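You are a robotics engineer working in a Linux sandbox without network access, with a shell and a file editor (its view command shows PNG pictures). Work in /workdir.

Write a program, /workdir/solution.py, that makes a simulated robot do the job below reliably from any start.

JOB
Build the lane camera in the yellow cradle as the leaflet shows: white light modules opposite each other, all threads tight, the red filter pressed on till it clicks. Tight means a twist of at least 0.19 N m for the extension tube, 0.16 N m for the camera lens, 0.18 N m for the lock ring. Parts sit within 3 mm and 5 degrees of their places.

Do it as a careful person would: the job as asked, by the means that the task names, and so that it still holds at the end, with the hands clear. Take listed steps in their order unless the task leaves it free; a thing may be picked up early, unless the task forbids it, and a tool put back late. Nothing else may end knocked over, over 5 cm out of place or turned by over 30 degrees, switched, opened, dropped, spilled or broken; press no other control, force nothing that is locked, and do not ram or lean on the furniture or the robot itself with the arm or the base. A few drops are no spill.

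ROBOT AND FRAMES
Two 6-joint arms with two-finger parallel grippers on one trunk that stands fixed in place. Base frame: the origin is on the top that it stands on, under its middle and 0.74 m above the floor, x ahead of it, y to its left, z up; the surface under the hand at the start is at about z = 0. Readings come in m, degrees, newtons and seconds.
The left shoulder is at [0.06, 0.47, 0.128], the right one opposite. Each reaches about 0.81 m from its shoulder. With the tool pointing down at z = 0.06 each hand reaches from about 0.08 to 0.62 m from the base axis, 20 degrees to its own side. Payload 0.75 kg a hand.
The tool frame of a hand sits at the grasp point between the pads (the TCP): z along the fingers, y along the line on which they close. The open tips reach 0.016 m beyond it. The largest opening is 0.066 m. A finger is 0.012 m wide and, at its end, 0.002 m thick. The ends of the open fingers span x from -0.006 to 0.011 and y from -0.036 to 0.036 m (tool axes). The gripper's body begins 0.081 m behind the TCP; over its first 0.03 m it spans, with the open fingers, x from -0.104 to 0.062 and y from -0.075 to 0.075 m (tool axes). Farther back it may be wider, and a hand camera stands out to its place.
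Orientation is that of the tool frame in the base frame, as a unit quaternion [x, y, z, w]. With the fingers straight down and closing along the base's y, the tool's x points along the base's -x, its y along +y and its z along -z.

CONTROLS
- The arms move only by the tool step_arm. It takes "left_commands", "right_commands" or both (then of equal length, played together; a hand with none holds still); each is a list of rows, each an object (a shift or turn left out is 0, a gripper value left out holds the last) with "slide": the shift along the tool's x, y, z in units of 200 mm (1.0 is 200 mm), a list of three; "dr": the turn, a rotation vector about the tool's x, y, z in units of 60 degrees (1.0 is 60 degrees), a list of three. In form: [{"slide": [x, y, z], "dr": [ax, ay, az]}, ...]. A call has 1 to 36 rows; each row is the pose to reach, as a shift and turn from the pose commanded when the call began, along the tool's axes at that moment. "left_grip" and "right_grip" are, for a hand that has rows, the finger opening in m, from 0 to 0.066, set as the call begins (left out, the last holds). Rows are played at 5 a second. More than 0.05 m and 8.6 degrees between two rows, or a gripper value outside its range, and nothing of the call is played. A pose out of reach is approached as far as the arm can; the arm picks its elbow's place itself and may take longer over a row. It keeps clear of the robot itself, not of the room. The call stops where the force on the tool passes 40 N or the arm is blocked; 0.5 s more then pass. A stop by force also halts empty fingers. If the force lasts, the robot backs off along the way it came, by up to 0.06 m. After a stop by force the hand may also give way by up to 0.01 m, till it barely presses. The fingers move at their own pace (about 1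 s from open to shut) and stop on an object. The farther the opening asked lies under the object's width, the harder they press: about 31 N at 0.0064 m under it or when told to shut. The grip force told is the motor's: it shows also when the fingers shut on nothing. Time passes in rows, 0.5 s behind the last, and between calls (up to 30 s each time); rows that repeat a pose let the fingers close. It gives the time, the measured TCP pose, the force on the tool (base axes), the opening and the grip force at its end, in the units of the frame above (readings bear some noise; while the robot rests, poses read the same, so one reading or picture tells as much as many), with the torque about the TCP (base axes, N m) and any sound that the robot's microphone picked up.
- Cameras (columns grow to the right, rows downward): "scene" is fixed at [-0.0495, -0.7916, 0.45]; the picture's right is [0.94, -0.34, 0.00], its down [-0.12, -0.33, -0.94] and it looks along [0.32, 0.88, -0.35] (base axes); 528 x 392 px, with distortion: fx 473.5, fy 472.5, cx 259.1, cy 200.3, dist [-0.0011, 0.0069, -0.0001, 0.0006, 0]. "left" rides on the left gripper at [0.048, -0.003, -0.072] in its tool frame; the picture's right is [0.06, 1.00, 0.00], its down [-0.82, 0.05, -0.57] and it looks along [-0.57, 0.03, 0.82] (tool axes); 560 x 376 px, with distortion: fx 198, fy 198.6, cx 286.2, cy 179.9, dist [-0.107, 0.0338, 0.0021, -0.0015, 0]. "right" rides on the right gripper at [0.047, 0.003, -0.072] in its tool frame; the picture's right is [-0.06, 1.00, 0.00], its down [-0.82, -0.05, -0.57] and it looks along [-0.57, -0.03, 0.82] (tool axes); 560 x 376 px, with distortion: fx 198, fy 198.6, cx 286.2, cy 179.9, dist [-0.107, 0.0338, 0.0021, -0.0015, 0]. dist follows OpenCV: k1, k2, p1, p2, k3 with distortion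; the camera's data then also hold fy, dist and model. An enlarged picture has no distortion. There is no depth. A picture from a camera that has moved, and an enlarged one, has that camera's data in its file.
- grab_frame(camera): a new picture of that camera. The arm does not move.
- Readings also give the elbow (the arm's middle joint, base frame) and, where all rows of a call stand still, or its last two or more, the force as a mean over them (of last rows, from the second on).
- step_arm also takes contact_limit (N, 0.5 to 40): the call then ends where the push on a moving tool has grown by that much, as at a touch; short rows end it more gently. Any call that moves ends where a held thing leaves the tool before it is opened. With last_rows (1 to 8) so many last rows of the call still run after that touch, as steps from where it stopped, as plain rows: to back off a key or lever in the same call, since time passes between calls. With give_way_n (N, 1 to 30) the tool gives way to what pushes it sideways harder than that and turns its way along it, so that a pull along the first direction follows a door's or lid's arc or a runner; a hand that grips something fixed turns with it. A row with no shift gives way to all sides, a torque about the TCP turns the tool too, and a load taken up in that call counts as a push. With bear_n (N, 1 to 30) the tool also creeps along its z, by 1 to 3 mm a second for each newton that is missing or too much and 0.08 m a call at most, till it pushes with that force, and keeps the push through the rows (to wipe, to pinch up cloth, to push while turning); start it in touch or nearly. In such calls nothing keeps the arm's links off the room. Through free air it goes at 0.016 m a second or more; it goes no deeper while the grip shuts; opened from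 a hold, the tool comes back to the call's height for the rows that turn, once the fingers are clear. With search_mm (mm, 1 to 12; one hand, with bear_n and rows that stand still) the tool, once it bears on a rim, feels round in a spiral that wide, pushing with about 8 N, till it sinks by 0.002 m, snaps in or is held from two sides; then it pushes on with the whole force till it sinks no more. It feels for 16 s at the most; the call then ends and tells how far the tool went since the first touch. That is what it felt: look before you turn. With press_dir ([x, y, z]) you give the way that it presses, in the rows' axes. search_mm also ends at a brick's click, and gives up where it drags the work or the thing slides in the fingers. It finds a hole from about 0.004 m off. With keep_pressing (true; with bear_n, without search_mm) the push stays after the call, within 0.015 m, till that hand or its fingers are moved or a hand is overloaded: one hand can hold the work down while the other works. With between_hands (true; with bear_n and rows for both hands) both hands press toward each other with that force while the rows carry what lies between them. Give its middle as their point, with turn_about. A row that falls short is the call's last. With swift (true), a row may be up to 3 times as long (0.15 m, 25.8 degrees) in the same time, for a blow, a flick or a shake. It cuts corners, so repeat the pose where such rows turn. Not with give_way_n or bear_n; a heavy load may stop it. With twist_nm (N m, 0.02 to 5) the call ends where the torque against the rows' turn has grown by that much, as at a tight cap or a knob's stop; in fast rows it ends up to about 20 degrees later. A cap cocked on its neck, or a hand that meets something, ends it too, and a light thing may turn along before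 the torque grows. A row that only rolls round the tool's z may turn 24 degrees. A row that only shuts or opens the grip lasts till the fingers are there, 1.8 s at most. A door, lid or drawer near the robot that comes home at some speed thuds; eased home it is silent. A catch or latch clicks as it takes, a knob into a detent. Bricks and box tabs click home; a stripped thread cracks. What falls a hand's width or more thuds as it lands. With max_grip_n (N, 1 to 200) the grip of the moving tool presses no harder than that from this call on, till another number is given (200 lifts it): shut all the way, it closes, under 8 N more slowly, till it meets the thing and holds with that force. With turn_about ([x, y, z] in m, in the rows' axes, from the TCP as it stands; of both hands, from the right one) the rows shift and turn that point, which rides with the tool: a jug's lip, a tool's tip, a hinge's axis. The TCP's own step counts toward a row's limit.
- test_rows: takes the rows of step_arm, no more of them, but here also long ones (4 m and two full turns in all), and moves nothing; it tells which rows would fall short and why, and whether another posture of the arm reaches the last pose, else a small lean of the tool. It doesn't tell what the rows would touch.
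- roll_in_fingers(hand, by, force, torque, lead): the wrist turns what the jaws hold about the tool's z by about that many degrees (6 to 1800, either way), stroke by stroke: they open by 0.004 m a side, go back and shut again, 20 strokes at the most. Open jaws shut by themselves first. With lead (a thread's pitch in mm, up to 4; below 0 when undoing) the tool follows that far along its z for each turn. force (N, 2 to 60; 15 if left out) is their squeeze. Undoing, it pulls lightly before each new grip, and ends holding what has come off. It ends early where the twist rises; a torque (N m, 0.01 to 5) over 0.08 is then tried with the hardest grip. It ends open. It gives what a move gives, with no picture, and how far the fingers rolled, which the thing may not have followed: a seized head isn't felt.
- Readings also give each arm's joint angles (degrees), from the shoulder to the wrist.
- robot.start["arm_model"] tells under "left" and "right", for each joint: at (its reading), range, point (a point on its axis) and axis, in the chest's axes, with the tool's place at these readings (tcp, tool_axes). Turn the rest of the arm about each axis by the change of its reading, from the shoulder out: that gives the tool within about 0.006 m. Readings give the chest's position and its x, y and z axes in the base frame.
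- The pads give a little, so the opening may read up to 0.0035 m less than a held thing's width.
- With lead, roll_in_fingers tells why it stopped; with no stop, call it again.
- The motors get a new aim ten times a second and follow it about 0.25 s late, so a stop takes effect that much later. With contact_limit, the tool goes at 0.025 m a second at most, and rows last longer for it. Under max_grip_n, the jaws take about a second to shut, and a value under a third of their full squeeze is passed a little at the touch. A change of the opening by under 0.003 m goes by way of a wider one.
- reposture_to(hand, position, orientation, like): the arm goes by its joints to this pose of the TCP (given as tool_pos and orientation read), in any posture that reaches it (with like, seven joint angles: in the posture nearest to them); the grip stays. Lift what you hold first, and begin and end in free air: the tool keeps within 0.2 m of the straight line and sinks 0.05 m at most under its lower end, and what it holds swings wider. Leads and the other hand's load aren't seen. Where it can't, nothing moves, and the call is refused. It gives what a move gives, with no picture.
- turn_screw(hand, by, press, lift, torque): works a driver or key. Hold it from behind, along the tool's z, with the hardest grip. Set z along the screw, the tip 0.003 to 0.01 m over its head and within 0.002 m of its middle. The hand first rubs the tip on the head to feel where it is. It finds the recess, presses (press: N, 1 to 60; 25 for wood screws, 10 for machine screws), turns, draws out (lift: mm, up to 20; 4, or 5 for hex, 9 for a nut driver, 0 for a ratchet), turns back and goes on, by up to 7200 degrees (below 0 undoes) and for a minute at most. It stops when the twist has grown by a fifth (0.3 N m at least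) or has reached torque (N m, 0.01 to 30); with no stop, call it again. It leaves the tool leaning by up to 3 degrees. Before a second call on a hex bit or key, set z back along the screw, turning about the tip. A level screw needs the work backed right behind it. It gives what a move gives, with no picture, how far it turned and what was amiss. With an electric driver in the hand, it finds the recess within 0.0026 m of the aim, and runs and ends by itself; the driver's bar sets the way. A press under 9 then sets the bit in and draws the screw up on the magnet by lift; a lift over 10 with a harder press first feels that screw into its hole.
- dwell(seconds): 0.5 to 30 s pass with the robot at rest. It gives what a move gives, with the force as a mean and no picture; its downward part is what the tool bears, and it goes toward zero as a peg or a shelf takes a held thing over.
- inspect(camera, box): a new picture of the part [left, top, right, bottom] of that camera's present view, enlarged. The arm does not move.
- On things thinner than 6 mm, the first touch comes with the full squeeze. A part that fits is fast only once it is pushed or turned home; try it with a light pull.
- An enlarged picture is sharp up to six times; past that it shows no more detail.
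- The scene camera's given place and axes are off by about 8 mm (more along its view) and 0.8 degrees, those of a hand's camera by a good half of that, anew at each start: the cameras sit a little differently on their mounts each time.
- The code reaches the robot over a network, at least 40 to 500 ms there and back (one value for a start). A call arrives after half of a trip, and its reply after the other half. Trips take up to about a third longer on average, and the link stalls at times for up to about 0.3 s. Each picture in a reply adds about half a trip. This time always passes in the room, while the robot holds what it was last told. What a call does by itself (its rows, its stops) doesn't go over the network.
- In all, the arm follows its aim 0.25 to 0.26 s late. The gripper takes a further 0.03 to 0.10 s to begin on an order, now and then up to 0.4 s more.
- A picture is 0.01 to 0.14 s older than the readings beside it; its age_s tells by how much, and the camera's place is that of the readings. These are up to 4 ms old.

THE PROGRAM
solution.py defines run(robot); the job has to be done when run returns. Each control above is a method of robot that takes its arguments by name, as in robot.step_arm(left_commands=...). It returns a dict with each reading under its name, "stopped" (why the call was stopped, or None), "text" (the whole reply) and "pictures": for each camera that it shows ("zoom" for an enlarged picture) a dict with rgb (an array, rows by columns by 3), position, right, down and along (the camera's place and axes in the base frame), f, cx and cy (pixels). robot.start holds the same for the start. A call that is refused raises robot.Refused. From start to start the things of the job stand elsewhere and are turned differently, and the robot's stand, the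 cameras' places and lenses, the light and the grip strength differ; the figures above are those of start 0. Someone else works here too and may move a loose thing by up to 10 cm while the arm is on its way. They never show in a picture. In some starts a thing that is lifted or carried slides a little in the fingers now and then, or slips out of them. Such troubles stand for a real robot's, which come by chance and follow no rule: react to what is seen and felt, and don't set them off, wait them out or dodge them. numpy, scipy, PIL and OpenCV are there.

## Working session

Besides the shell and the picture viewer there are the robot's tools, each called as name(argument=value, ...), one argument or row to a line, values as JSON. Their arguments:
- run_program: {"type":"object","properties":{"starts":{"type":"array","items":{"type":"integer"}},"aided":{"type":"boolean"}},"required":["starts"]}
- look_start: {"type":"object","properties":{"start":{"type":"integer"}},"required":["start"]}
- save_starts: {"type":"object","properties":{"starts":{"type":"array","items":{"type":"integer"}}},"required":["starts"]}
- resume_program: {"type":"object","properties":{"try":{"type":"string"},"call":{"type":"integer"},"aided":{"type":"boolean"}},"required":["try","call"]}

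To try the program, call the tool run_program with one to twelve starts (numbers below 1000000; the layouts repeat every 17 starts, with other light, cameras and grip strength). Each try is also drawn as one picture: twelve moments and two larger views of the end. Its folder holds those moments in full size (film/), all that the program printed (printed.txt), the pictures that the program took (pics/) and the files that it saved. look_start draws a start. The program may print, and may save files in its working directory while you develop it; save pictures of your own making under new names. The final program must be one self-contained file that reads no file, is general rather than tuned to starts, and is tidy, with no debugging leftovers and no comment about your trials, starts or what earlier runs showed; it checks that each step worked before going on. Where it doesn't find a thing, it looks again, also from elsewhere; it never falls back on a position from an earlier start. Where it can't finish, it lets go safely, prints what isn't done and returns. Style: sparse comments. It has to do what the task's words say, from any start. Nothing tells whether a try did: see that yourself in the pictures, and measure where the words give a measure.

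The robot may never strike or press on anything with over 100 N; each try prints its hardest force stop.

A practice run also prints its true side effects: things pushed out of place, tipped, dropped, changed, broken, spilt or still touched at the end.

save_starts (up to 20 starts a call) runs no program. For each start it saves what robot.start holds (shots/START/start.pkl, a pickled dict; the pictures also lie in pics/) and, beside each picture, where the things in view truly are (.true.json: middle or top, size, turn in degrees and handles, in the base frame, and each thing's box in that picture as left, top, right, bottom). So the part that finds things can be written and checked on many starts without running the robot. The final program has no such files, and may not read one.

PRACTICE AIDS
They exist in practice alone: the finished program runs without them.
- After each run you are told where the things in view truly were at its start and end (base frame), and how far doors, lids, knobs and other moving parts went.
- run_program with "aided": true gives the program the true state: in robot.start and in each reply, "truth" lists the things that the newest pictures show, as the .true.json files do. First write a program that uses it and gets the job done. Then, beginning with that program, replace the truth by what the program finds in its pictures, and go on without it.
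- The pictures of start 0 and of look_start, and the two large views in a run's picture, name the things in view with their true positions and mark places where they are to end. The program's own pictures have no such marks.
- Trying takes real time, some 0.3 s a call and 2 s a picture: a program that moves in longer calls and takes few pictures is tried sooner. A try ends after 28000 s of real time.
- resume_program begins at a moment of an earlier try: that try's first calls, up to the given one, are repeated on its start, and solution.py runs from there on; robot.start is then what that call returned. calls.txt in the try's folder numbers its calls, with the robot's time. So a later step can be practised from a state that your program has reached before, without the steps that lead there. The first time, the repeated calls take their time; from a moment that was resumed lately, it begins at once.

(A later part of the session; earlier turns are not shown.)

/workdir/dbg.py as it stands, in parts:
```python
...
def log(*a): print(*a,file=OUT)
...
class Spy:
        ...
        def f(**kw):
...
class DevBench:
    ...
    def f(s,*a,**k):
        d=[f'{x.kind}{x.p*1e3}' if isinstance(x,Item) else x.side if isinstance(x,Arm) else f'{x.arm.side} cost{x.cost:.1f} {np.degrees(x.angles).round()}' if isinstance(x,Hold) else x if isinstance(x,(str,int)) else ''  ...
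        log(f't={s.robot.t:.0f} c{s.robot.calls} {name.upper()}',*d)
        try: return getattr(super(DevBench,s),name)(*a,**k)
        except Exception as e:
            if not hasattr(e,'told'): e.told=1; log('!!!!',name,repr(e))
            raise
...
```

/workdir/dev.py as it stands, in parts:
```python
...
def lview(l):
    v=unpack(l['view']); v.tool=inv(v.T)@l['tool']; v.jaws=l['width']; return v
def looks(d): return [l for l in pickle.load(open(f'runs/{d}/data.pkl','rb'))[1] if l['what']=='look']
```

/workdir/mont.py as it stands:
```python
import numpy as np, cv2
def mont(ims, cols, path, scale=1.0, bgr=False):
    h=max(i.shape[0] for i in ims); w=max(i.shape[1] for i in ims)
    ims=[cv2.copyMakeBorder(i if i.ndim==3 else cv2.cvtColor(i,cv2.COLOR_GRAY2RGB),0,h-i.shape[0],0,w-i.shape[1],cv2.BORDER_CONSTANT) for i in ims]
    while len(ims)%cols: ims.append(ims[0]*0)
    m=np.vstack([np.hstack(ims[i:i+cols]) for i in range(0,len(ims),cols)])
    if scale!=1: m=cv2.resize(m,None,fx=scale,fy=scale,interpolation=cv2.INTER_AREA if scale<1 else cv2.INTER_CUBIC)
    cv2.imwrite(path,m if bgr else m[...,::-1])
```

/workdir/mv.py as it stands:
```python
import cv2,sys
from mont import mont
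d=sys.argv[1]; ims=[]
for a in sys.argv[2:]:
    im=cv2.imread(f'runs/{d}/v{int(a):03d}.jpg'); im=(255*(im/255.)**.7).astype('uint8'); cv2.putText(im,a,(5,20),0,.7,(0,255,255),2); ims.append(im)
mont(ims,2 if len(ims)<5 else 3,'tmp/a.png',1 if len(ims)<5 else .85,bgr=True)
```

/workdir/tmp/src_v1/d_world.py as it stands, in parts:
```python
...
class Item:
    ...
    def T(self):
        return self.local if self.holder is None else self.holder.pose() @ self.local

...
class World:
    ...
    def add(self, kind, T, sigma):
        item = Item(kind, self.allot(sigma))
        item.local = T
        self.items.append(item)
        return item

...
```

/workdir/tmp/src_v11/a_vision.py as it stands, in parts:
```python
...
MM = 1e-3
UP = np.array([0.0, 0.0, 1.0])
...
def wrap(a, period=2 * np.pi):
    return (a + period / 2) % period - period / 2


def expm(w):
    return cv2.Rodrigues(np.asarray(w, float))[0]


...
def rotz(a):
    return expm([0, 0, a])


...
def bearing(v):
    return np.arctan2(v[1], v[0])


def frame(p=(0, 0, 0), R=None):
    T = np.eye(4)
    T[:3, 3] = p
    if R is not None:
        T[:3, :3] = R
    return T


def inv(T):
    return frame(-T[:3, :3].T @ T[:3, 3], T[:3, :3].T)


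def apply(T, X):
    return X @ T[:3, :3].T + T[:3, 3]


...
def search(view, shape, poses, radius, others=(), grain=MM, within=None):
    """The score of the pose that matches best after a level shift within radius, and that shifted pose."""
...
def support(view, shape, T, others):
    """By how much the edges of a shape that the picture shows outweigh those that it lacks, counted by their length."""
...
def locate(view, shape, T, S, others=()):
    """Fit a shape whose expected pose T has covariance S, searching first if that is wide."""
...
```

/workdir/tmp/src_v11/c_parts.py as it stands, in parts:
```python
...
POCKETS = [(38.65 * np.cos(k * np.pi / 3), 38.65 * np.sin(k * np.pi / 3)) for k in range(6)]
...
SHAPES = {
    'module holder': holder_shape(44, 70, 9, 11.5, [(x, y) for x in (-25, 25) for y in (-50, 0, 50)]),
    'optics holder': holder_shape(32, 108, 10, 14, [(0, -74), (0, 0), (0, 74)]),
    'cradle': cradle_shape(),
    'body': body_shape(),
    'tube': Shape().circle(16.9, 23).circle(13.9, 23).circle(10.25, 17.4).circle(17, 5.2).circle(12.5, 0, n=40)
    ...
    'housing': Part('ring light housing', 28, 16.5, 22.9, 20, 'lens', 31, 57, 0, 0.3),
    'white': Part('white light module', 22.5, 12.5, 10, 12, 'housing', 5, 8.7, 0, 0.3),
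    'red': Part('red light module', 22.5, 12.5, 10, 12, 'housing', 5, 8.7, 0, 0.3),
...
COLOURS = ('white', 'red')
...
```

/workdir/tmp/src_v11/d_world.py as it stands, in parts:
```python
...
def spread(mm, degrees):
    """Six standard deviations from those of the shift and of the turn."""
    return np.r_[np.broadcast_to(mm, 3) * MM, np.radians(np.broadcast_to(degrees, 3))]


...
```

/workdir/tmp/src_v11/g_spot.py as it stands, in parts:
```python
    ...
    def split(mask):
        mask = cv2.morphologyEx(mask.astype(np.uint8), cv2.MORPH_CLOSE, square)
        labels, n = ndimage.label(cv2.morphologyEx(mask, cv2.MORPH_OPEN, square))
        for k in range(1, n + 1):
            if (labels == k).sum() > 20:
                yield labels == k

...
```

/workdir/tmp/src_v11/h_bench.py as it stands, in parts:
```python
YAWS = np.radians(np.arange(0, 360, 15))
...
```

```bash
cd /workdir && echo == 242; tail -62 runs/026_start242/log.txt | grep -v -E "^  look [0-9]+ . (cradle|hous|module|optics|lens|cover)|^   id|settle" | sed 's/light module//; s/  */ /g' | cut -c1-170 | tail -32; grep -n -E "swung|DRILL|SEEK|PUT_ASIDE|FIND_MODULE True|CHECK_SEAT" runs/026_start242/log.txt | tail -22 | cut -c1-120
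```

```text
== 242
t=1228 c815 INSERT left 0
 look 278 l red 0.91 [-0. 0. 0.2 0.1 0.2]; housing 0.74 [0. 0. 0. 0. 0.]; lens 0.78 TRUE [0.317, 0.118] z0.108 yaw-143 tilt0
 look 279 l red 0.88 [-0.1 -0. 0.4 0. 0.9]; housing 0.90 [-0.1 0. 0. 0. 0. ]; lens 0.77 TRUE [0.317, 0.118] z0.108 yaw-143 tilt0
 support [ 5. 5. 32. 32. -13. -10. 32. 27. 2. 11.]
 look 280 l red 0.87 [-0. -0.1 0.2 0.2 0.2]; housing 0.91 [-0.1 -0. 0. 0. -0. ]; lens 0.74 TRUE [0.317, 0.118] z0.108 yaw-143 tilt0
 support [28. 20. -7. -4. 28. 26. 1. 17. 21. 19.]
 misfit [ 0.3 10.9 0. ]
 c828 t=1249 {'contact_limit': 5} F=[-0.8, 0.0, 0.9] Tz=0.01 w=0.0185 g=33.3 j6=67.3 stopped in row 10 (left hand): the force on the tool changed by as muc 
 misfit [0.9 0.6 0.1]
 look 281 l red 0.84 [-0.8 -0.1 0.2 0.1 -1.7]; housing 0.99 [-0. 0. 0. 0. -0.]; lens 0.68 TRUE [0.317, 0.118] z0.108 yaw-143 tilt0
 support [-0. -3. 21. 26. 2. 6. 16. 15. -1. 1.]
 misfit [0.6 0.3 1.8]
t=1252 c831 CHECK_SEAT left red[346. 97.5 109.2] 0
 look 282 l red 0.92 [-0.5 0.4 -0.1 -0.2 -0. ]; housing 0.87 [-0. 0.1 0. -0. 0. ]; lens 0.79 TRUE [0.317, 0.118] z0.108 yaw-143 tilt0
 misfit [ 0.4 -0.1 0.2]
t=1252 c832 FIT_PART red
!!!! fit_part Retry('no red is to be seen')
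t=1252 c832 SEEK_ON_STACK red[322.2 121.6 132.7]
 FIND_MODULE False [322.2 121.6 142.9] tilt 0 TRUE [0.317, 0.118] z0.108 yaw-143 tilt0
 FIND_MODULE False [322.2 121.6 142.9] tilt 0 TRUE [0.317, 0.118] z0.108 yaw-143 tilt0
 FIND_MODULE False [322.2 121.6 142.9] tilt 0 TRUE [0.317, 0.118] z0.108 yaw-143 tilt0
 FIND_MODULE False [322.2 121.6 143. ] tilt 0 TRUE [0.317, 0.118] z0.108 yaw-143 tilt0
 support [16. 11. 37. 37. 37. 37. 37. 37. 37. 37.]
 FIND_MODULE True [275.1 69.5 118.1] tilt 1 TRUE [0.281, 0.104] z0.108 yaw-155 tilt0
t=1276 c843 FIT_PART red
 misfit [ 1.2 -1.3 1.3]
 look 288 l red 0.99 [-0.2 -0. 1.3 0.3 -0.4]; cradle 0.97; housing 0.84 TRUE [0.281, 0.104] z0.108 yaw-155 tilt0
 look 289 l red 0.99 [-0.2 -0.1 0.3 0. 0.2]; cradle 0.99; housing 0.85 TRUE [0.281, 0.104] z0.108 yaw-155 tilt0
 look 290 l red 0.99 [-0.1 -0. 0.1 0. 0.1]; housing 0.79 TRUE [0.281, 0.104] z0.108 yaw-155 tilt0
t=1287 c853 CHECK_SEAT left red[274.8 69.3 109.6] 3
 look 291 l red 0.91 [ 0.3 -0.1 0.3 -0. -0.3]; housing 0.75 [ 0. -0. -0. 0. 0.]; cradle 0.97; lens 0.70 TRUE [0.281, 0.104] z0.108 yaw-155 tilt0
 misfit [0.2 0.3 0.3]
257:t=514 c325 SEEK_ON_STACK white[272.9 112.  133.5]
260:  FIND_MODULE True [274.5 111.5 126.4] tilt 14  TRUE [0.272, 0.11] z0.118 yaw103 tilt0
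291:t=553 c357 CHECK_SEAT left white[282.2 111.3 111.2] 2
316:DRILL swing
330:t=604 c397 CHECK_SEAT left white[340.   61.2 110.3] 5
354:DRILL drop [ 6.9 -0.6 14.2]
357:t=634 c421 SEEK_ON_STACK red[322.2 121.7 132.8]
375:t=661 c434 SEEK red[322.2 121.7 132.8]
464:!!!! insert Retry('the red light module has swung round in the fingers')
466:t=874 c564 PUT_ASIDE left
505:t=929 c606 CHECK_SEAT left red[317.4 121.9 109.5] 1
547:DRILL drop [-0.3 -4.8  4.1]
550:t=1005 c660 SEEK_ON_STACK red[302.2  40.6 123. ]
553:  FIND_MODULE True [305.6  47.5 125.8] tilt 27  TRUE [0.305, 0.045] z0.109 yaw32 tilt26
600:t=1093 c717 CHECK_SEAT left red[302.9  43.5 109.3] 4
641:DRILL swing
665:!!!! insert Retry('the red light module has swung round in the fingers')
667:t=1198 c792 PUT_ASIDE left
704:t=1252 c831 CHECK_SEAT left red[346.   97.5 109.2] 0
709:t=1252 c832 SEEK_ON_STACK red[322.2 121.6 132.7]
720:  FIND_MODULE True [275.1  69.5 118.1] tilt 1  TRUE [0.281, 0.104] z0.108 yaw-155 tilt0
729:t=1287 c853 CHECK_SEAT left red[274.8  69.3 109.6] 3
```

```bash
cd /workdir && echo == 249; tail -24 runs/026_start249/log.txt | sed 's/light module//; s/  */ /g' | cut -c1-170
```

```text
== 249
 support [ 4. 4. 31. 17. -7. -2. 31. 21. 3. 3.]
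 misfit [ 2.4 11.7 0.4]
 misfit [ 2.4 11.7 0.4]
 look 265 r red 0.91 [ 0.3 -0. -0.3 0.1 0.4]; housing 0.81 [ 0. 0. 0. 0. -0.]; cradle 0.87; lens 0.71 TRUE [0.288, -0.048] z0.125 yaw-62 tilt1
 support [24. 29. -5. -1. 29. 20. 4. 3. 32. 10.]
 settle x2 [ 0.5 -0.6 1.8 0.2 -0. -0.1]
 look 266 r red 0.89 [-0.3 -0. 0.2 0.1 -0.5]; housing 0.87 [ 0. 0. -0. 0. -0.]; cradle 0.93; lens 0.83 TRUE [0.287, -0.049] z0.115 yaw-62 tilt1
 support [-3. -7. 32. 22. 4. 6. 23. 24. -6. -3.]
 settle x5 [ 0.1 -0.4 -0.1 -0.2 0.1 0.3]
 misfit [ 0.6 11.8 0.2]
 c862 t=1218 {'contact_limit': 5} F=[-0.4, -2.2, -0.8] Tz=0.0 w=0.0186 g=32.8 j6=3.5 stopped in row 9 (right hand): the force on the tool changed by as muc 
 misfit [1.8 3.3 0.1]
 c863 t=1219 {'contact_limit': 5} F=[0.4, -1.0, 1.4] Tz=-0.01 w=0.0186 g=32.9 j6=3.2 stopped in row 7 (right hand): the force on the tool changed by as muc 
 misfit [1.6 3.2 0.4]
 c864 t=1221 {'contact_limit': 5} F=[-2.6, -3.0, -2.6] Tz=-0.04 w=0.0186 g=32.8 j6=3.2 stopped in row 7 (right hand): the force on the tool changed by as muc 
 misfit [2.5 3.9 0.4]
 look 267 r red 0.88 [-0.2 -0. 0.2 0. -0.3]; housing 0.86 [-0. -0. -0. -0. -0.]; cradle 0.92; lens 0.80 TRUE [0.287, -0.051] z0.109 yaw-62 tilt1
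 support [24. 15. 8. 7. 24. 21. -8. -0. 24. 14.]
 misfit [1.9 3.7 0.2]
t=1225 c867 CHECK_SEAT right red[291.5 -49.3 112.5] 4
 look 268 r red 0.93 [-0.1 -0. -0.2 -0.1 -0.5]; housing 0.73 [-0. -0. -0. 0. -0.]; cradle 0.91; lens 0.64 TRUE [0.286, -0.051] z0.108 yaw-62 tilt0
 misfit [2. 3.5 0.3]
!!!! check_seat Retry('the red sits askew')
t=1225 c868 FINISH
```

```bash
cd /workdir && sed -n '325,332p;620,690p' runs/026_start242/log.txt | grep -v -E "support|settle|^  look [0-9]+ . (cradle|hous|module|optics|lens|cover)" | sed 's/light module//; s/  */ /g; s/; cradle[^T]*/ /; s/stopped in row.*//' | cut -c1-150 | head -52
```

```text
 c394 t=601 {'contact_limit': 5} F=[-2.6, 2.9, -0.8] Tz=0.04 w=0.0182 g=32.9 j6=15.1 
 misfit [1.6 1.3 0.5]
 look 117 l white 0.68 [ 0.2 0. 0.2 -0. -0.1]; housing 0.70 [-0.1 0.1 0. 0. -0. ]; lens 0.41 TRUE [0.339, 0.058] z0.11 yaw104 tilt1
 misfit [1.3 1.2 0.5]
t=604 c397 CHECK_SEAT left white[340. 61.2 110.3] 5
 look 118 l white 0.89 [ 0.5 -0.3 -0.2 0.8 0.3]; housing 0.74 [ 0.1 -0. -0. 0. -0. ]; lens 0.75 TRUE [0.34, 0.056] z0.108 yaw104 tilt0
 misfit [ 0.5 -0.1 0.8]
 look 254 r red 0.94 [-0.4 -0.1 -0.1 0.2 -0.2] TRUE [0.16, -0.044] z0.0 yaw-35 tilt0
t=1123 c740 PICK red[159.9 -42.9 1.9] left cost0.0 [285. 0. 0.]
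 look 255 l red 0.96 [ 0.4 0.6 0.1 -0.5 0.1] TRUE [0.16, -0.044] z0.0 yaw-35 tilt0
 look 256 l red 0.97 [ 0.1 -0.1 0.1 -0.2 0.1] TRUE [0.16, -0.044] z0.0 yaw-35 tilt0
 look 257 l red 0.97 [-0.1 0.1 0. -0.1 0. ] TRUE [0.16, -0.044] z0.0 yaw-35 tilt0
 c750 t=1141 {'max_grip_n': 200, 'left_grip': 0.0} F=[-0.1, -0.1, 6.2] Tz=0.01 w=0.0184 g=33.0 j6=3.3 
 look 258 l red 0.98 [ 0. 0.1 0.4 -0.2 -0.1] TRUE [0.158, -0.042] z0.009 yaw-36 tilt1
t=1142 c752 INSERT left 0
 look 260 l red 0.91 [ 0.3 -0. -0.4 0.1 0. ]; housing 0.73 [ 0.1 0.1 0. 0. -0. ]; lens 0.78 TRUE [0.349, 0.091] z0.145 yaw58 tilt2
 look 261 l red 0.87 [-0.2 0. 0.6 -0. 0.6]; housing 0.56 [ 0.2 0. 0. -0. -0. ]; lens 0.35 TRUE [0.349, 0.092] z0.129 yaw58 tilt2
 look 262 l red 0.80 [-4.3 0. -3.2 -0.1 -8.2]; housing 0.51 [ 0.1 -0.1 0. -0. -0. ]; lens 0.31 TRUE [0.348, 0.091] z0.126 yaw55 tilt12
DRILL swing
 after swing TRUE [0.341, 0.09] z0.127 yaw53 tilt10
 misfit [7.9 9.5 0.8]
 look 263 l red 0.48 [-0.9 0. -3.4 0. -2.4]; housing 0.70 [-0.2 0.2 0. 0. -0. ]; lens 0.75 TRUE [0.338, 0.09] z0.129 yaw52 tilt10
 look 264 l red 0.84 [-0. 0. -6.4 0.1 -7.3]; housing 0.67 [-0.1 0. 0. 0. 0. ]; lens 0.74 TRUE [0.346, 0.089] z0.128 yaw53 tilt9
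 misfit [ 2.8 13.6 0.2]
 c782 t=1186 {'contact_limit': 5} F=[-3.6, 3.0, 1.0] Tz=0.03 w=0.0184 g=32.9 j6=62.6 
 misfit [ 2.7 13.4 0.3]
 c783 t=1188 {'contact_limit': 5} F=[-1.9, 1.8, 2.1] Tz=0.03 w=0.0184 g=33.0 j6=62.5 
 misfit [ 1.9 12.9 0.3]
 look 265 l red 0.75 [ 3.5 -0.1 -4. -0. -2. ]; housing 0.43 [ 0. 0. 0. -0. 0.]; lens 0.53 TRUE [0.346, 0.087] z0.126 yaw52 tilt11
 misfit [ 3.6 18.1 2.2]
 misfit [ 3.6 18.1 2.2]
 look 266 l red 0.81 [ 0.4 -0.1 -1.7 0.1 -0.9]; housing 0.48 [ 0.1 0. 0. -0. 0. ]; lens 0.51 TRUE [0.345, 0.087] z0.127 yaw52 tilt11
 look 267 l red 0.42 [-0. 0. 0. 0. -0.]; housing 0.51 [-0. 0.1 0. -0. 0. ]; lens 0.60 TRUE [0.32, 0.118] z0.107 yaw-149 tilt3
 look 268 l red 0.69 [ 0.8 -0.1 5.4 -0.1 -11. ]; housing 0.59 [-0.1 0. 0.1 0. 0. ]; lens 0.56 TRUE [0.319, 0.118] z0.107 yaw-149 tilt3
!!!! insert Retry('the red has swung round in the fingers')
 misfit [ 2.6 -2.9 4.8]
t=1198 c792 PUT_ASIDE left
 look 269 l red 0.98 [ 0.3 0.1 -2.6 0.2 -1.9]; housing 0.94 TRUE [0.319, 0.119] z0.108 yaw-148 tilt3
t=1198 c793 SET_DOWN left True
 look 270 l red 0.79 
 look 271 l red 0.96 [-0.5 0. -0.2 0. -1.3] TRUE [0.304, 0.042] z0.108 yaw99 tilt0
 c799 t=1211 {'contact_limit': 5} F=[0.8, 2.1, -0.9] Tz=0.01 w=0.0185 g=33.0 j6=-36.0 
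 look 272 l red 0.97 [ 0.1 -0.1 0.1 -0.1 -0.2] TRUE [0.304, 0.042] z0.108 yaw99 tilt0
t=1213 c802 FIT_PART red
t=1213 c802 PICK red[161.3 -29.8 2.1] left cost0.0 [285. 0. 0.]
 look 273 l red 0.93 [-0.6 0.4 0.3 -0.1 -0.2] TRUE [0.304, 0.042] z0.108 yaw99 tilt0
 look 274 l red 0.93 [ 0.3 -0.1 0.1 -0.1 0. ] TRUE [0.304, 0.042] z0.108 yaw99 tilt0
 look 275 l red 0.94 [-0.3 0.1 -0.1 -0.1 0.1] TRUE [0.304, 0.042] z0.108 yaw99 tilt0
 c813 t=1227 {'max_grip_n': 200, 'left_grip': 0.0} F=[-0.1, -1.6, 6.2] Tz=-0.01 w=0.0185 g=32.7 j6=3.1 
 look 276 l red 0.91 [0. 0. 0.7 0.2 0.3] TRUE [0.304, 0.042] z0.108 yaw99 tilt0
t=1228 c815 INSERT left 0
 look 278 l red 0.91 [-0. 0. 0.2 0.1 0.2]; housing 0.74 [0. 0. 0. 0. 0.]; lens 0.78 TRUE [0.317, 0.118] z0.108 yaw-143 tilt0
```

```bash
cd /workdir && cat > tmp/q.py <<'E'
exec(open('dev.py').read())
last=None
for l in looks('026_start249'):
    s=np.array([l['sizes'][k]*100 for k in('red','white','housing','lens','cradle')])
    H=[o[2] for o in l['items'] if o[1]=='housing']
    if last is None or np.abs(s-last).max()>.35: print(l['n'],l['side'],s,l['items'][0][1],round(l['items'][0][4],2),H[0][:3,3]*1e3 if H else ''); last=s
print(l['n'],s,H[0][:3,3]*1e3)
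E
python3 tmp/q.py; echo == 250; awk '/DRILL drop/{f=1} f' runs/026_start250/log.txt | grep -E "^t=|!!!!|FIND_MODULE True|DRILL" | sed 's/light module//; s/  */ /g' | cut -c1-110 | head -24; python3 mv.py 026_start249 264 266 267 268
```

```text
== 250
DRILL drop [-4.3 0.6 6.4]
!!!! insert Retry('drill drop')
t=741 c395 SEEK_ON_STACK white[286.4 1.6 131.8]
t=779 c410 SEEK white[286.4 1.6 131.8]
t=937 c485 FIT_PART white
t=937 c485 RELOCATE white[ 442.1 -365.2 0.1] 
t=937 c485 PICK white[ 442.1 -365.2 0.1] right cost0.2 [ 15. -15. 0.]
t=958 c497 SET_DOWN right 
t=970 c505 PICK white[ 490.4 -314.9 -0.9] right cost0.1 [15. 0. 0.]
t=985 c516 INSERT right 4
!!!! insert Retry('the white has swung round in the fingers')
t=1008 c528 PUT_ASIDE right
t=1008 c529 SET_DOWN right True
t=1022 c538 FIT_PART white
t=1022 c538 PICK white[141.9 -92.1 0.8] right cost0.0 [75. 0. 0.]
t=1038 c550 INSERT right 4
!!!! insert Retry('the white does not go in')
t=1118 c600 PUT_ASIDE right
t=1118 c601 SET_DOWN right True
t=1132 c609 FIT_PART white
t=1132 c609 PICK white[145.7 -89.3 0.5] right cost0.0 [75. 0. 0.]
t=1147 c621 INSERT right 4
!!!! insert Retry('the white does not go in')
t=1243 c681 PUT_ASIDE rightTraceback (most recent call last):
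  File "/workdir/tmp/q.py", line 6, in <module>
    if last is None or np.abs(s-last).max()>.35: print(l['n'],l['side'],s,l['items'][0][1],round(l['items'][0][4],2),H[0][:3,3]*1e3 if H else ''); last=s
                                                                          ~~~~~~~~~~^^^
IndexError: list index out of range
```

View /workdir/tmp/a.png

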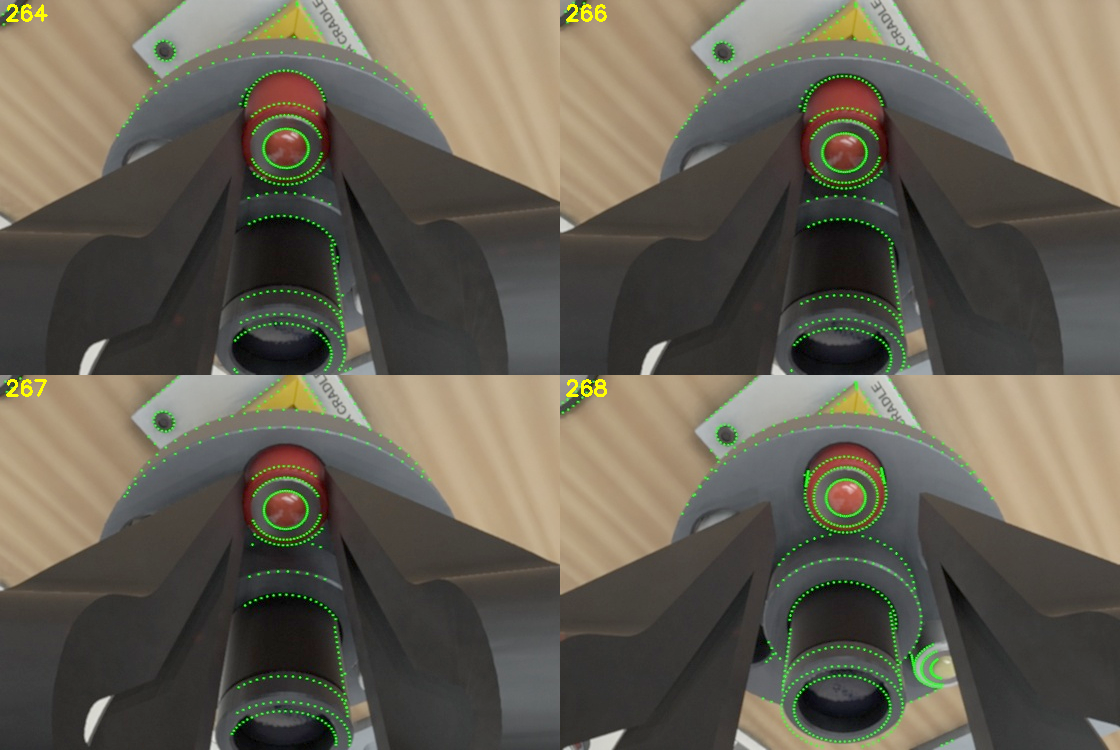

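```bash
cd /workdir && sed -i 's/^    s=np.array/    if not l["items"]: continue\n    s=np.array/' tmp/q.py && python3 tmp/q.py; echo == 250; awk '/t=1038 c550 INSERT/{f=1} f' runs/026_start250/log.txt | grep -v -E "support" | sed 's/light module//; s/  */ /g; s/stopped in row.*//' | cut -c1-175 | head -22
```

```text
10 left [ 0.52 -0.15 -0.05  0.   -0.25] cradle 0.85 [141.49 -48.97  -0.01]
15 left [ 0.43 -0.41 -0.08  0.53 -0.35] lens 0.0 
29 right [ 0.55 -0.33  0.28  0.57 -0.3 ] white 0.95 [149.17 -50.18   0.18]
50 left [ 0.72  0.08  0.43  0.75 -0.06] cradle 0.88 [149.65 -49.97   0.14]
59 left [1.16 0.22 0.57 0.58 0.13] lens 0.81 [149.17 -50.21   0.07]
92 right [1.19 0.25 0.53 0.94 0.14] white 0.85 [316.11 -16.92 104.12]
127 right [1.42 0.39 0.4  1.3  0.02] white 0.85 [316.09 -16.97 104.06]
151 right [1.37 0.37 0.35 1.67 0.02] red 0.92 [315.3  -17.24 104.03]
201 right [ 1.56  0.27  0.38  2.02 -0.09] red 0.9 [315.88 -17.14 103.97]
268 [ 1.58  0.21  0.42  2.19 -0.16] [315.68 -16.94 103.94]
== 250
t=1038 c550 INSERT right 4
 look 198 r cradle 0.91; housing 0.62; lens 0.68; white 0.78 
 look 199 r white 0.90 [-0.1 0. -0.3 0.1 -0.7]; housing 0.71 [-0.1 0. 0. 0. 0. ]; cradle 0.92; lens 0.71 TRUE [0.293, -0.006] z0.145 yaw-17 tilt1
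 settle x2 [-1.1 0.3 0.1 0.1 -0. -0. ]
 look 200 r white 0.89 [-0. -0. -0.1 0. -0.1]; housing 0.74 [-0. -0. -0. 0. 0.]; cradle 0.91; lens 0.75 TRUE [0.296, -0.007] z0.126 yaw-17 tilt0
 settle x1 [-0.1 -0. -0.2 -0.1 0.2 -0.2]
 look 201 r white 0.90 [-0. 0. -0. -0. -0.2]; housing 0.82 [ 0. -0. -0. 0. 0.]; cradle 0.89; lens 0.79 TRUE [0.294, -0.005] z0.12 yaw-17 tilt0
 settle x0 [ 0.1 -0.2 -0.5 -0.2 0.2 -0.2]
 misfit [ 0.3 12.1 0.3]
 c559 t=1054 {'contact_limit': 5} F=[2.2, 3.9, 3.5] Tz=-0.01 w=0.0186 g=33.2 j6=4.0 
 misfit [0.9 9.8 0.5]
 c560 t=1056 {'contact_limit': 5} F=[-0.6, -1.9, 0.0] Tz=0.02 w=0.0186 g=33.0 j6=4.0 
 misfit [0.4 9.8 1.4]
 look 202 r white 0.87 [-0.5 -0. 0.3 0.1 -0.9]; housing 0.81 [ 0. -0. -0. 0. 0.]; cradle 0.88; lens 0.80 TRUE [0.294, -0.006] z0.118 yaw-17 tilt1
 misfit [0.8 9.7 2.2]
 misfit [0.8 9.7 2.2]
 look 203 r white 0.90 [ 0.5 0. -0.2 0. 1.1]; housing 0.73 [ 0.1 -0. -0. 0. 0. ]; cradle 0.89; lens 0.77 TRUE [0.294, -0.006] z0.128 yaw-17 tilt1
 settle x2 [-0.4 -0.6 2. -0.1 0.1 0.2]
 look 204 r white 0.87 [-0.2 -0. 0.1 0. -0.6]; housing 0.75 [ 0.1 -0. -0. 0. 0. ]; cradle 0.91; lens 0.81 TRUE [0.295, -0.005] z0.118 yaw-17 tilt0
 settle x1 [-0.2 0.1 1.9 -0.1 -0.1 -0. ]
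 misfit [0.2 9.8 0.1]
 c568 t=1068 {'contact_limit': 5} F=[1.4, -0.8, 1.8] Tz=-0.01 w=0.0186 g=33.0 j6=4.0 
```

```bash
cd /workdir && cat > tmp/q.py <<'E'
exec(open('dev.py').read())
for r in sys.argv[1:]:
  last=None; print(r)
  for l in looks(r):
    H=[o for o in l['items'] if o[1]=='housing' and o[2][2,3]>.09 and not o[3]]; t=[t for t in l['truth'] or [] if 'housing' in t['name']]
    if not H or not t: continue
    b=np.degrees(bearing(H[0][2][:3,0])); e=wrap(b-t[0]['yaw'],60); s=np.array([b,t[0]['yaw']])
    if last is None or np.abs(s-last).max()>4: print('  ',l['n'],f"believed {b:.0f} true {t[0]['yaw']:.0f} err {e:.0f} met {H[0][4]:.2f}"); last=s
E
python3 tmp/q.py 026_start250 026_start242 026_start239 026_start249 026_start238 025_start2{12,13,14,15,16,18,19,20,21,24,29,30}| tr '\n' ' ' | sed 's/02[56]_/\n&/g; s/  */ /g'; echo; cat runs/025*/log.txt runs/026*/log.txt | grep -A2 -E "CHECK_SEAT \w+ (red|white)" | grep misfit | tr -d '[]' | awk '{print $2,$3,$4}' | python3 -c "
import sys,numpy as np; a=np.loadtxt(sys.stdin); print(len(a)); print(np.sort(a[:,0])[-16:],np.sort(a[:,1])[-16:],np.sort(a[:,1])[:4],np.sort(a[:,2])[-6:])"
```

```text
026_start250 108 believed 3 true 122 err 1 met 0.86 191 believed 3 true 98 err 25 met 0.05 198 believed 7 true 98 err 29 met 0.62 264 believed 9 true 93 err -24 met 0.87 273 believed 5 true 93 err -28 met 0.63 312 believed 1 true 91 err 30 met 0.76 
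026_start242 87 believed 16 true -165 err 1 met 0.84 106 believed 20 true -160 err 0 met 0.76 200 believed 23 true -103 err 6 met 0.75 209 believed 19 true -101 err -0 met 0.73 
026_start239 82 believed 143 true -157 err -0 met 0.83 
026_start249 84 believed 14 true -47 err 1 met 0.83 138 believed 13 true -53 err 6 met 0.48 143 believed 7 true -54 err 1 met 0.79 202 believed 2 true -58 err 0 met 0.80 244 believed -2 true -62 err 0 met 0.82 264 believed -5 true -67 err 2 met 0.86 
026_start238 69 believed 62 true 63 err -1 met 0.83 109 believed 66 true 65 err 1 met 0.76 
025_start212 74 believed 69 true 69 err -0 met 0.84 
025_start213 78 believed -3 true -63 err -0 met 0.86 
025_start214 98 believed 20 true 80 err -0 met 0.83 
025_start215 83 believed 14 true -46 err 0 met 0.89 171 believed 13 true -55 err 8 met 0.62 183 believed 6 true -55 err 1 met 0.56 
025_start216 75 believed 3 true 122 err 1 met 0.87 196 believed -1 true 119 err -0 met 0.35 
025_start218 106 believed 20 true -100 err 0 met 0.83 213 believed 16 true -104 err -0 met 0.44 
025_start219 93 believed 24 true 24 err 0 met 0.84 
025_start220 108 believed 55 true -65 err 0 met 0.81 
025_start221 68 believed 62 true 63 err -1 met 0.83 186 believed 58 true 60 err -2 met 0.48 
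025_start224 87 believed 44 true -76 err 0 met 0.81 
025_start229 70 believed 69 true 69 err -0 met 0.84 
025_start230 80 believed -5 true -64 err -1 met 0.84 
92
[1.2 1.2 1.3 1.4 1.4 1.4 1.4 1.4 1.5 1.5 1.7 1.8 1.8 1.9 2.  8.8] [1.4 1.6 1.8 1.8 1.9 1.9 2.  2.  2.  3.2 3.4 3.5 3.6 3.7 3.8 3.8] [-1.1 -1.1 -0.8 -0.4] [1.6 1.7 2.  2.2 2.7 2.8]
```

```bash
cd /workdir && python3 mk.py && sed -n '90,125p' src/f_plan.py && cat > tmp/q.py <<'E'
exec(open('dev.py').read())
for r in '238 239 243 246 247 249 242'.split():
  seen=set()
  for l in looks('026_start'+r):
    H=[o for o in l['items'] if o[1]=='housing' and o[2][2,3]>.09]
    for o in l['items']:
      if H and o[1] in COLOURS and not o[3] and o[2][2,3]>.09 and o[2][2,2]<.93 and o[4]>.6:
        L=inv(H[0][2])@o[2]; m=apply(L,SHAPES['red'].middle); key=(o[0],round(bearing(m)*3))
        if key not in seen: seen.add(key); print(r,l['n'],o[1],f'tilt {np.degrees(np.arccos(L[2,2])):.0f} heading vs outward {np.degrees(wrap(bearing(L[:3,2])-bearing(m))):.0f} r {np.hypot(*m[:2])*1e3:.1f} z {m[2]*1e3:.1f} met {o[4]:.2f}')
E
python3 tmp/q.py
```

```text
    points, needs = hand_cloud(arm.width if width is None else width)
    if arm.held is None:
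        return points, needs
    load = apply(arm.held.local, arm.held.shape.points[::3])
    return np.vstack([points, load]), np.r_[needs, np.zeros(len(load))]


def raised(arm, q, z):
    """Joints that lift the tool to z, drawn in towards the shoulder where its reach demands."""
    T = arm.pose(q)
    if z <= T[2, 3]:
        return q
    T = frame((z - T[2, 3]) * UP) @ T
    inward = unit((arm.shoulder - apply(T, np.array([0, 0, -0.2]))) * [1, 1, 0])
    while arm.stretch(T) > 0.6:
        T = frame(0.005 * inward) @ T
    return arm.solve(T, q)[0].clip(*(arm.chain.range + np.radians([4, -4])).T)


def route(arm, goal, room, low=0.0):
    """Joint positions that lead to goal by the lowest way with room to spare, or else by the roomiest."""
    hand = laden(arm)
    ends = [(arm.pose(q)[:3, 3], room.gap(arm, q, hand)) for q in (arm.q, goal)]
    low = max(low, min(p[2] for p, _ in ends))
    best = (np.inf, None)
    for tuck in (False, True):
        for z in np.arange(low, 0.31, 0.025):
            corners = [raised(arm, arm.q, z), raised(arm, goal, z), goal]
            if tuck:
                middle = (corners[0] + corners[1]) / 2
                T = arm.pose(middle)
                corners.insert(1, arm.solve(frame(-0.12 * unit((T[:3, 3] - arm.shoulder) * [1, 1, 0])) @ T, middle)[0])
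            lack = 0.0
            for q in arm.spaced(corners, 0.015):
                here = arm.pose(q)[:3, 3]
                need = min([0.025] + [gap - MM + 0.25 * np.linalg.norm((here - p)[:2]) for p, gap in ends])
238 79 white tilt 43 heading vs outward -79 r 39.4 z 20.6 met 0.76
239 252 red tilt 62 heading vs outward -110 r 37.1 z 19.3 met 0.76
247 135 white tilt 49 heading vs outward -72 r 39.0 z 19.7 met 0.73
249 94 white tilt 39 heading vs outward 168 r 36.7 z 22.9 met 0.88
242 231 red tilt 25 heading vs outward 159 r 36.6 z 21.5 met 0.89
```

```bash
cd /workdir && for s in 239 242 250; do echo == $s; awk '/DRILL drop/{n++} n=='$([ $s = 250 ] && echo 1 || echo 2) runs/026_start$s/log.txt | grep -v support | grep -E "FIND_MODULE|look|SEEK" | head -13 | sed 's/  */ /g; s/; cradle.*//; s/TRUE.*//' | cut -c1-60 | tr '\n' '|'; echo; done
```

```text
== 239
t=680 c456 SEEK_ON_STACK red[217.5 51.3 132.9]| look 142 l housing 0.74 [-0.1 0.1 0. -0. -0.1]| FIND_MODULE False [217.6 51.2 143.1] tilt 1 | look 143 r housing 0.75 [-0.1 0. -0. 0. -0. ]| FIND_MODULE False [217.6 51.2 143.1] tilt 1 | look 144 l housing 0.72 [-0.1 0.1 0. -0. 0. ]| FIND_MODULE False [217.6 51.2 143.1] tilt 1 | look 145 r housing 0.74 [ 0. -0. -0. 0. 0.]| FIND_MODULE False [217.6 51.2 143.1] tilt 1 | look 146 l housing 0.70 [-0. 0. -0. 0. 0.]| FIND_MODULE False [217.6 51.2 143.1] tilt 1 | look 147 l housing 0.79 [ 0. -0. -0. 0. 0.]; lens 0.79 | FIND_MODULE False [217.5 51.2 143.1] tilt 1 |
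== 242
t=634 c421 SEEK_ON_STACK red[322.2 121.7 132.8]| look 127 l housing 0.71 [-0.1 0. 0. -0. -0. ]| FIND_MODULE False [322.3 121.6 142.9] tilt 0 | look 128 l housing 0.71 [-0. -0. 0. 0. 0.]; lens 0.73 | FIND_MODULE False [322.3 121.6 142.9] tilt 0 | look 129 l housing 0.73 [-0.1 -0. -0. -0. -0. ]| FIND_MODULE False [322.3 121.6 142.9] tilt 0 | look 130 l housing 0.71 [-0. -0. -0. -0. 0.]; lens 0.70 | FIND_MODULE False [322.3 121.6 142.9] tilt 0 | look 131 l housing 0.78 [ 0. -0. 0. 0. -0.]| FIND_MODULE False [322.3 121.6 142.9] tilt 0 | look 132 l housing 0.75 [ 0. -0.2 -0. 0. 0. ]; lens 0.52 | FIND_MODULE False [322.3 121.6 142.9] tilt 0 |
== 250
t=741 c395 SEEK_ON_STACK white[286.4 1.6 131.8]| look 123 r housing 0.75 [ 0. -0. 0. 0.1 -0. ]| FIND_MODULE False [286.4 1.5 141.9] tilt 0 | look 124 l housing 0.78 [-0. 0.1 -0.1 0. -0. ]| FIND_MODULE False [286.4 1.5 141.9] tilt 1 | look 125 l housing 0.73 [ 0.1 -0. 0. 0. 0. ]; lens 0.70 | FIND_MODULE False [286.4 1.5 141.9] tilt 0 | look 126 l housing 0.77 [ 0. 0.1 -0. -0. -0. ]| FIND_MODULE False [286.4 1.5 141.9] tilt 0 | look 127 l housing 0.75 [ 0. 0. 0.1 0. -0. ]; lens 0.58 | FIND_MODULE False [286.4 1.5 141.9] tilt 0 | look 128 l housing 0.75 [ 0. 0.1 -0. -0. 0. ]| FIND_MODULE False [286.3 1.5 141.9] tilt 0 |
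```

```bash
cd /workdir && python3 - <<'E'
import cv2
from mont import mont
ims=[]
for r,ns in(('239',(142,144)),('242',(127,128)),('250',(123,125))):
    for n in ns:
        im=cv2.imread(f'runs/026_start{r}/v{n:03d}.jpg'); im=(255*(im/255.)**.7).astype('uint8'); cv2.putText(im,f'{r} {n}',(5,20),0,.7,(0,255,255),2); ims.append(im)
mont(ims,3,'tmp/a.png',.8,bgr=True)
E
```

```text
(no output)
```

View /workdir/tmp/a.png

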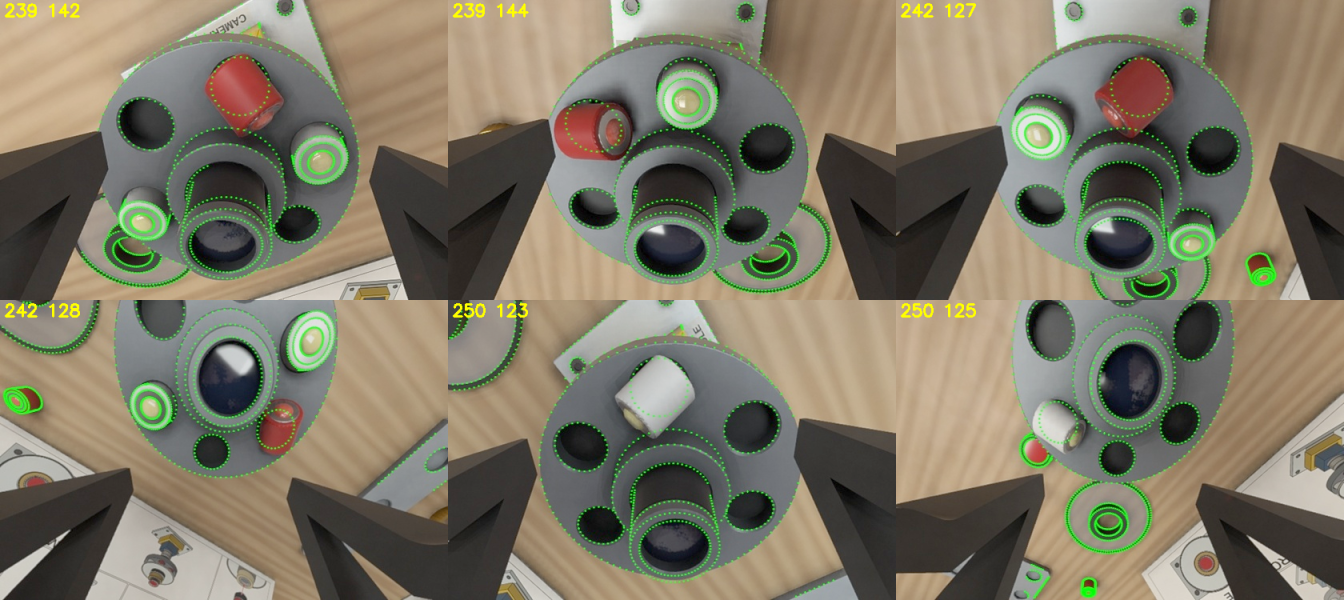

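```bash
cd /workdir && cat > an14.py <<'E'
exec(open('dev.py').read())
import re
shape=SHAPES['red']
def cands(view,seat,others,tilts=(30,60,90),n=10,S=np.diag(spread(4,12)**2)):
    p=apply(seat,0.017*UP)
    poses=[frame(p,rotz(a)@expm([0,tilt,0]))@frame(-shape.middle) for tilt in np.radians(tilts) for a in YAWS]
    rough=sorted((search(view,shape,[T],0.022,others) for T in poses),key=lambda f:-f[0])
    fits=[locate(view,shape,T,S,others) for _,T in rough[:n]]+[locate(view,shape,seat,S/25,others)]
    taken=np.array([apply(T,shape.middle) for o,T in others if o.radius==shape.radius]+[-UP])
    return sorted(((support(view,shape,T,others),met,T) for T,_,met in fits if cdist(taken,[apply(T,shape.middle)]).min()>.016),key=lambda f:-f[0])
ims=[]
for r in sys.argv[1:]:
    txt=open(f'runs/026_start{r}/log.txt').read(); L={l['n']:l for l in looks('026_start'+r)}
    for n,res in re.findall(r'  look (\d+) . housing .*\n(?:   support.*\n)*  FIND_MODULE (\w+)',txt):
        l=L[int(n)]; v=lview(l); its=l['items']; H=its[0][2]
        others=[(SHAPES[o[1]],o[2]) for o in its if np.linalg.norm(o[2][:3,3]-H[:3,3])<.17]
        seat=min((H@frame(np.array([x,y,5])*MM) for x,y in POCKETS),key=lambda T:np.linalg.norm((T[:3,3]-l['tool'][:3,3])[:2]))
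        th=[t for t in l['truth'] if 'housing' in t['name']][0]
        tr=[(np.array(t['centre'])-th['centre']+apply(H,.014*UP),t['tilt']) for t in l['truth'] if 'light module' in t['name'] and t['centre'][2]>.121]
        near=[f"{np.linalg.norm(c-apply(seat,.017*UP))*1e3:.0f}mm tilt{t}" for c,t in tr]
        c=cands(v,seat,others)
        print(r,n,res,near,' | '.join(f"{s:.0f} {m:.2f} t{np.degrees(np.arccos(min(1,T[2,2]))):.0f} d{min([np.linalg.norm(x-apply(T,shape.middle))*1e3 for x,_ in tr]+[99]):.0f}" for s,m,T in c[:2]),flush=True)
E
export OMP_NUM_THREADS=1 OPENBLAS_NUM_THREADS=1; python3 an14.py 239 242 250 243 246 247 238 249
```

```text
239 98 True [] 39 0.94 t1 d99 | 39 0.94 t1 d99
239 142 False ['3mm tilt62'] 9 0.65 t107 d6 | 9 0.64 t107 d6
239 143 False ['40mm tilt62'] -5 0.43 t95 d43 | -10 0.54 t91 d61
239 144 False ['36mm tilt62'] 
239 145 False ['67mm tilt62'] 
239 146 False ['64mm tilt62'] -2 0.48 t96 d70 | -3 0.46 t93 d70
239 147 False ['76mm tilt62'] -2 0.61 t67 d77 | -2 0.45 t96 d71
239 216 True ['76mm tilt62', '3mm tilt61'] 34 0.88 t59 d1 | 29 0.82 t59 d1
242 96 True ['11mm tilt0'] 30 0.86 t9 d3 | 27 0.86 t14 d4
242 127 False ['3mm tilt60'] 20 0.79 t58 d1 | 10 0.60 t98 d4
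242 128 False ['39mm tilt60'] -2 0.45 t97 d37 | -3 0.44 t96 d37
242 129 False ['36mm tilt60'] 
242 130 False ['66mm tilt60'] 
242 131 False ['64mm tilt60'] -7 0.40 t94 d69 | -9 0.44 t91 d87
242 132 False ['75mm tilt60'] -3 0.43 t97 d70 | -3 0.42 t97 d72
242 230 True ['3mm tilt26'] 33 0.86 t27 d1 | 33 0.87 t27 d1
242 283 False [] 
242 284 False [] 
242 285 False [] 
242 286 False [] 
242 287 True [] 37 0.93 t1 d99 | 37 0.94 t1 d99
250 123 False ['3mm tilt65'] 10 0.61 t106 d3 | 9 0.60 t77 d3
250 124 False ['39mm tilt65'] -3 0.44 t97 d42 | -8 0.46 t91 d19
250 125 False ['36mm tilt65'] -1 0.48 t96 d33 | -2 0.44 t31 d39
250 126 False ['66mm tilt65'] 1 0.49 t27 d64 | -5 0.44 t5 d68
250 127 False ['64mm tilt65'] -1 0.49 t96 d60 | -3 0.41 t91 d63
250 128 False ['75mm tilt65'] 0 0.51 t26 d75 | -1 0.53 t79 d77
243 103 True ['4mm tilt57'] 15 0.76 t55 d1 | 10 0.71 t93 d4
246 80 True ['4mm tilt51'] 32 0.88 t49 d1 | 10 0.63 t40 d2
247 134 True ['3mm tilt49'] 36 0.92 t48 d1 | 36 0.92 t48 d1
238 78 True ['3mm tilt47'] 40 0.94 t46 d1 | 40 0.94 t46 d1
238 125 True ['4mm tilt57'] 33 0.89 t55 d1 | 33 0.89 t55 d1
249 93 True ['2mm tilt42'] 21 0.81 t39 d1 | 21 0.77 t36 d0
249 138 True [] 34 0.89 t3 d99 | 33 0.90 t1 d99
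```

```bash
cd /workdir && python3 - <<'E'
s=open('an14.py').read()
s=s.replace("p=apply(seat,0.017*UP)","p=apply(seat,0.0155*UP)").replace("tilts=(30,60,90),n=10","tilts=(30,50,65,90),n=12").replace("0.022,others","0.018,others")
s=s.replace("c=cands(v,seat,others)","c=sorted((x for xx,yy in POCKETS for x in cands(v,H@frame(np.array([xx,yy,5])*MM),others)[:1]),key=lambda f:-f[0])")
open('an14.py','w').write(s)
E
export OMP_NUM_THREADS=1 OPENBLAS_NUM_THREADS=1; time (python3 an14.py 239 250 243 246 > tmp/tA.txt & python3 an14.py 242 247 238 249 > tmp/tB.txt; wait); cat tmp/tA.txt tmp/tB.txt
```

```text
239 98 True [] 39 0.94 t0 d99 | 2 0.53 t95 d99
239 142 False ['3mm tilt62'] 9 0.64 t107 d5 | 2 0.71 t42 d95
239 143 False ['40mm tilt62'] 13 0.76 t62 d1 | 2 0.66 t72 d71
239 144 False ['36mm tilt62'] 34 0.90 t60 d2 | 3 0.55 t88 d30
239 145 False ['67mm tilt62'] 5 0.62 t63 d4 | 2 0.65 t102 d4
239 146 False ['64mm tilt62'] 36 0.89 t61 d1 | 0 0.00 t65 d38
239 147 False ['76mm tilt62'] 6 0.74 t21 d38 | 0 0.00 t30 d3
239 216 True ['76mm tilt62', '3mm tilt61'] 34 0.88 t60 d1 | 5 0.77 t55 d3
250 123 False ['3mm tilt65'] 8 0.65 t80 d6 | 4 0.66 t95 d56
250 124 False ['39mm tilt65'] 10 0.83 t75 d12 | 0 0.48 t96 d65
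250 125 False ['36mm tilt65'] 12 0.66 t64 d1 | 4 0.89 t57 d67
250 126 False ['66mm tilt65'] 4 0.61 t65 d2 | 3 0.58 t93 d59
250 127 False ['64mm tilt65'] 12 0.65 t66 d2 | 4 0.48 t31 d38
250 128 False ['75mm tilt65'] 3 0.58 t87 d41 | 1 0.59 t83 d76
243 103 True ['4mm tilt57'] 21 0.79 t53 d1 | 4 0.59 t86 d57
246 80 True ['4mm tilt51'] 32 0.89 t49 d1 | 7 0.75 t135 d38
242 96 True ['11mm tilt0'] 30 0.85 t9 d3 | 2 0.53 t96 d68
242 127 False ['3mm tilt60'] 12 0.67 t55 d1 | 1 0.51 t90 d54
242 128 False ['39mm tilt60'] 31 0.85 t58 d1 | 8 0.85 t32 d75
242 129 False ['36mm tilt60'] 39 0.94 t59 d1 | 1 0.68 t42 d99
242 130 False ['66mm tilt60'] 36 0.87 t58 d1 | 6 0.72 t24 d62
242 131 False ['64mm tilt60'] 43 0.95 t59 d1 | 2 0.60 t115 d57
242 132 False ['75mm tilt60'] 3 0.48 t33 d65 | 2 0.75 t71 d3
242 230 True ['3mm tilt26'] 33 0.87 t27 d1 | 29 0.84 t9 d40
242 283 False [] 22 0.80 t1 d99 | 0 0.58 t67 d99
242 284 False [] 0 0.00 t30 d99
242 285 False [] 34 0.92 t2 d99 | 0 0.70 t42 d99
242 286 False [] 26 0.83 t6 d99
242 287 True [] 37 0.93 t1 d99 | 0 0.00 t65 d99
247 134 True ['3mm tilt49'] 36 0.92 t48 d1 | 1 0.51 t96 d59
238 78 True ['3mm tilt47'] 39 0.94 t46 d1 | 0 0.00 t65 d68
238 125 True ['4mm tilt57'] 33 0.89 t55 d1 | 0 0.00 t90 d57
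249 93 True ['2mm tilt42'] 20 0.76 t36 d0 | 0 0.00 t65 d66
249 138 True [] 34 0.91 t2 d99 | 2 0.68 t47 d99
real	1m43.743s
user	3m17.174s
sys	0m0.336s
```

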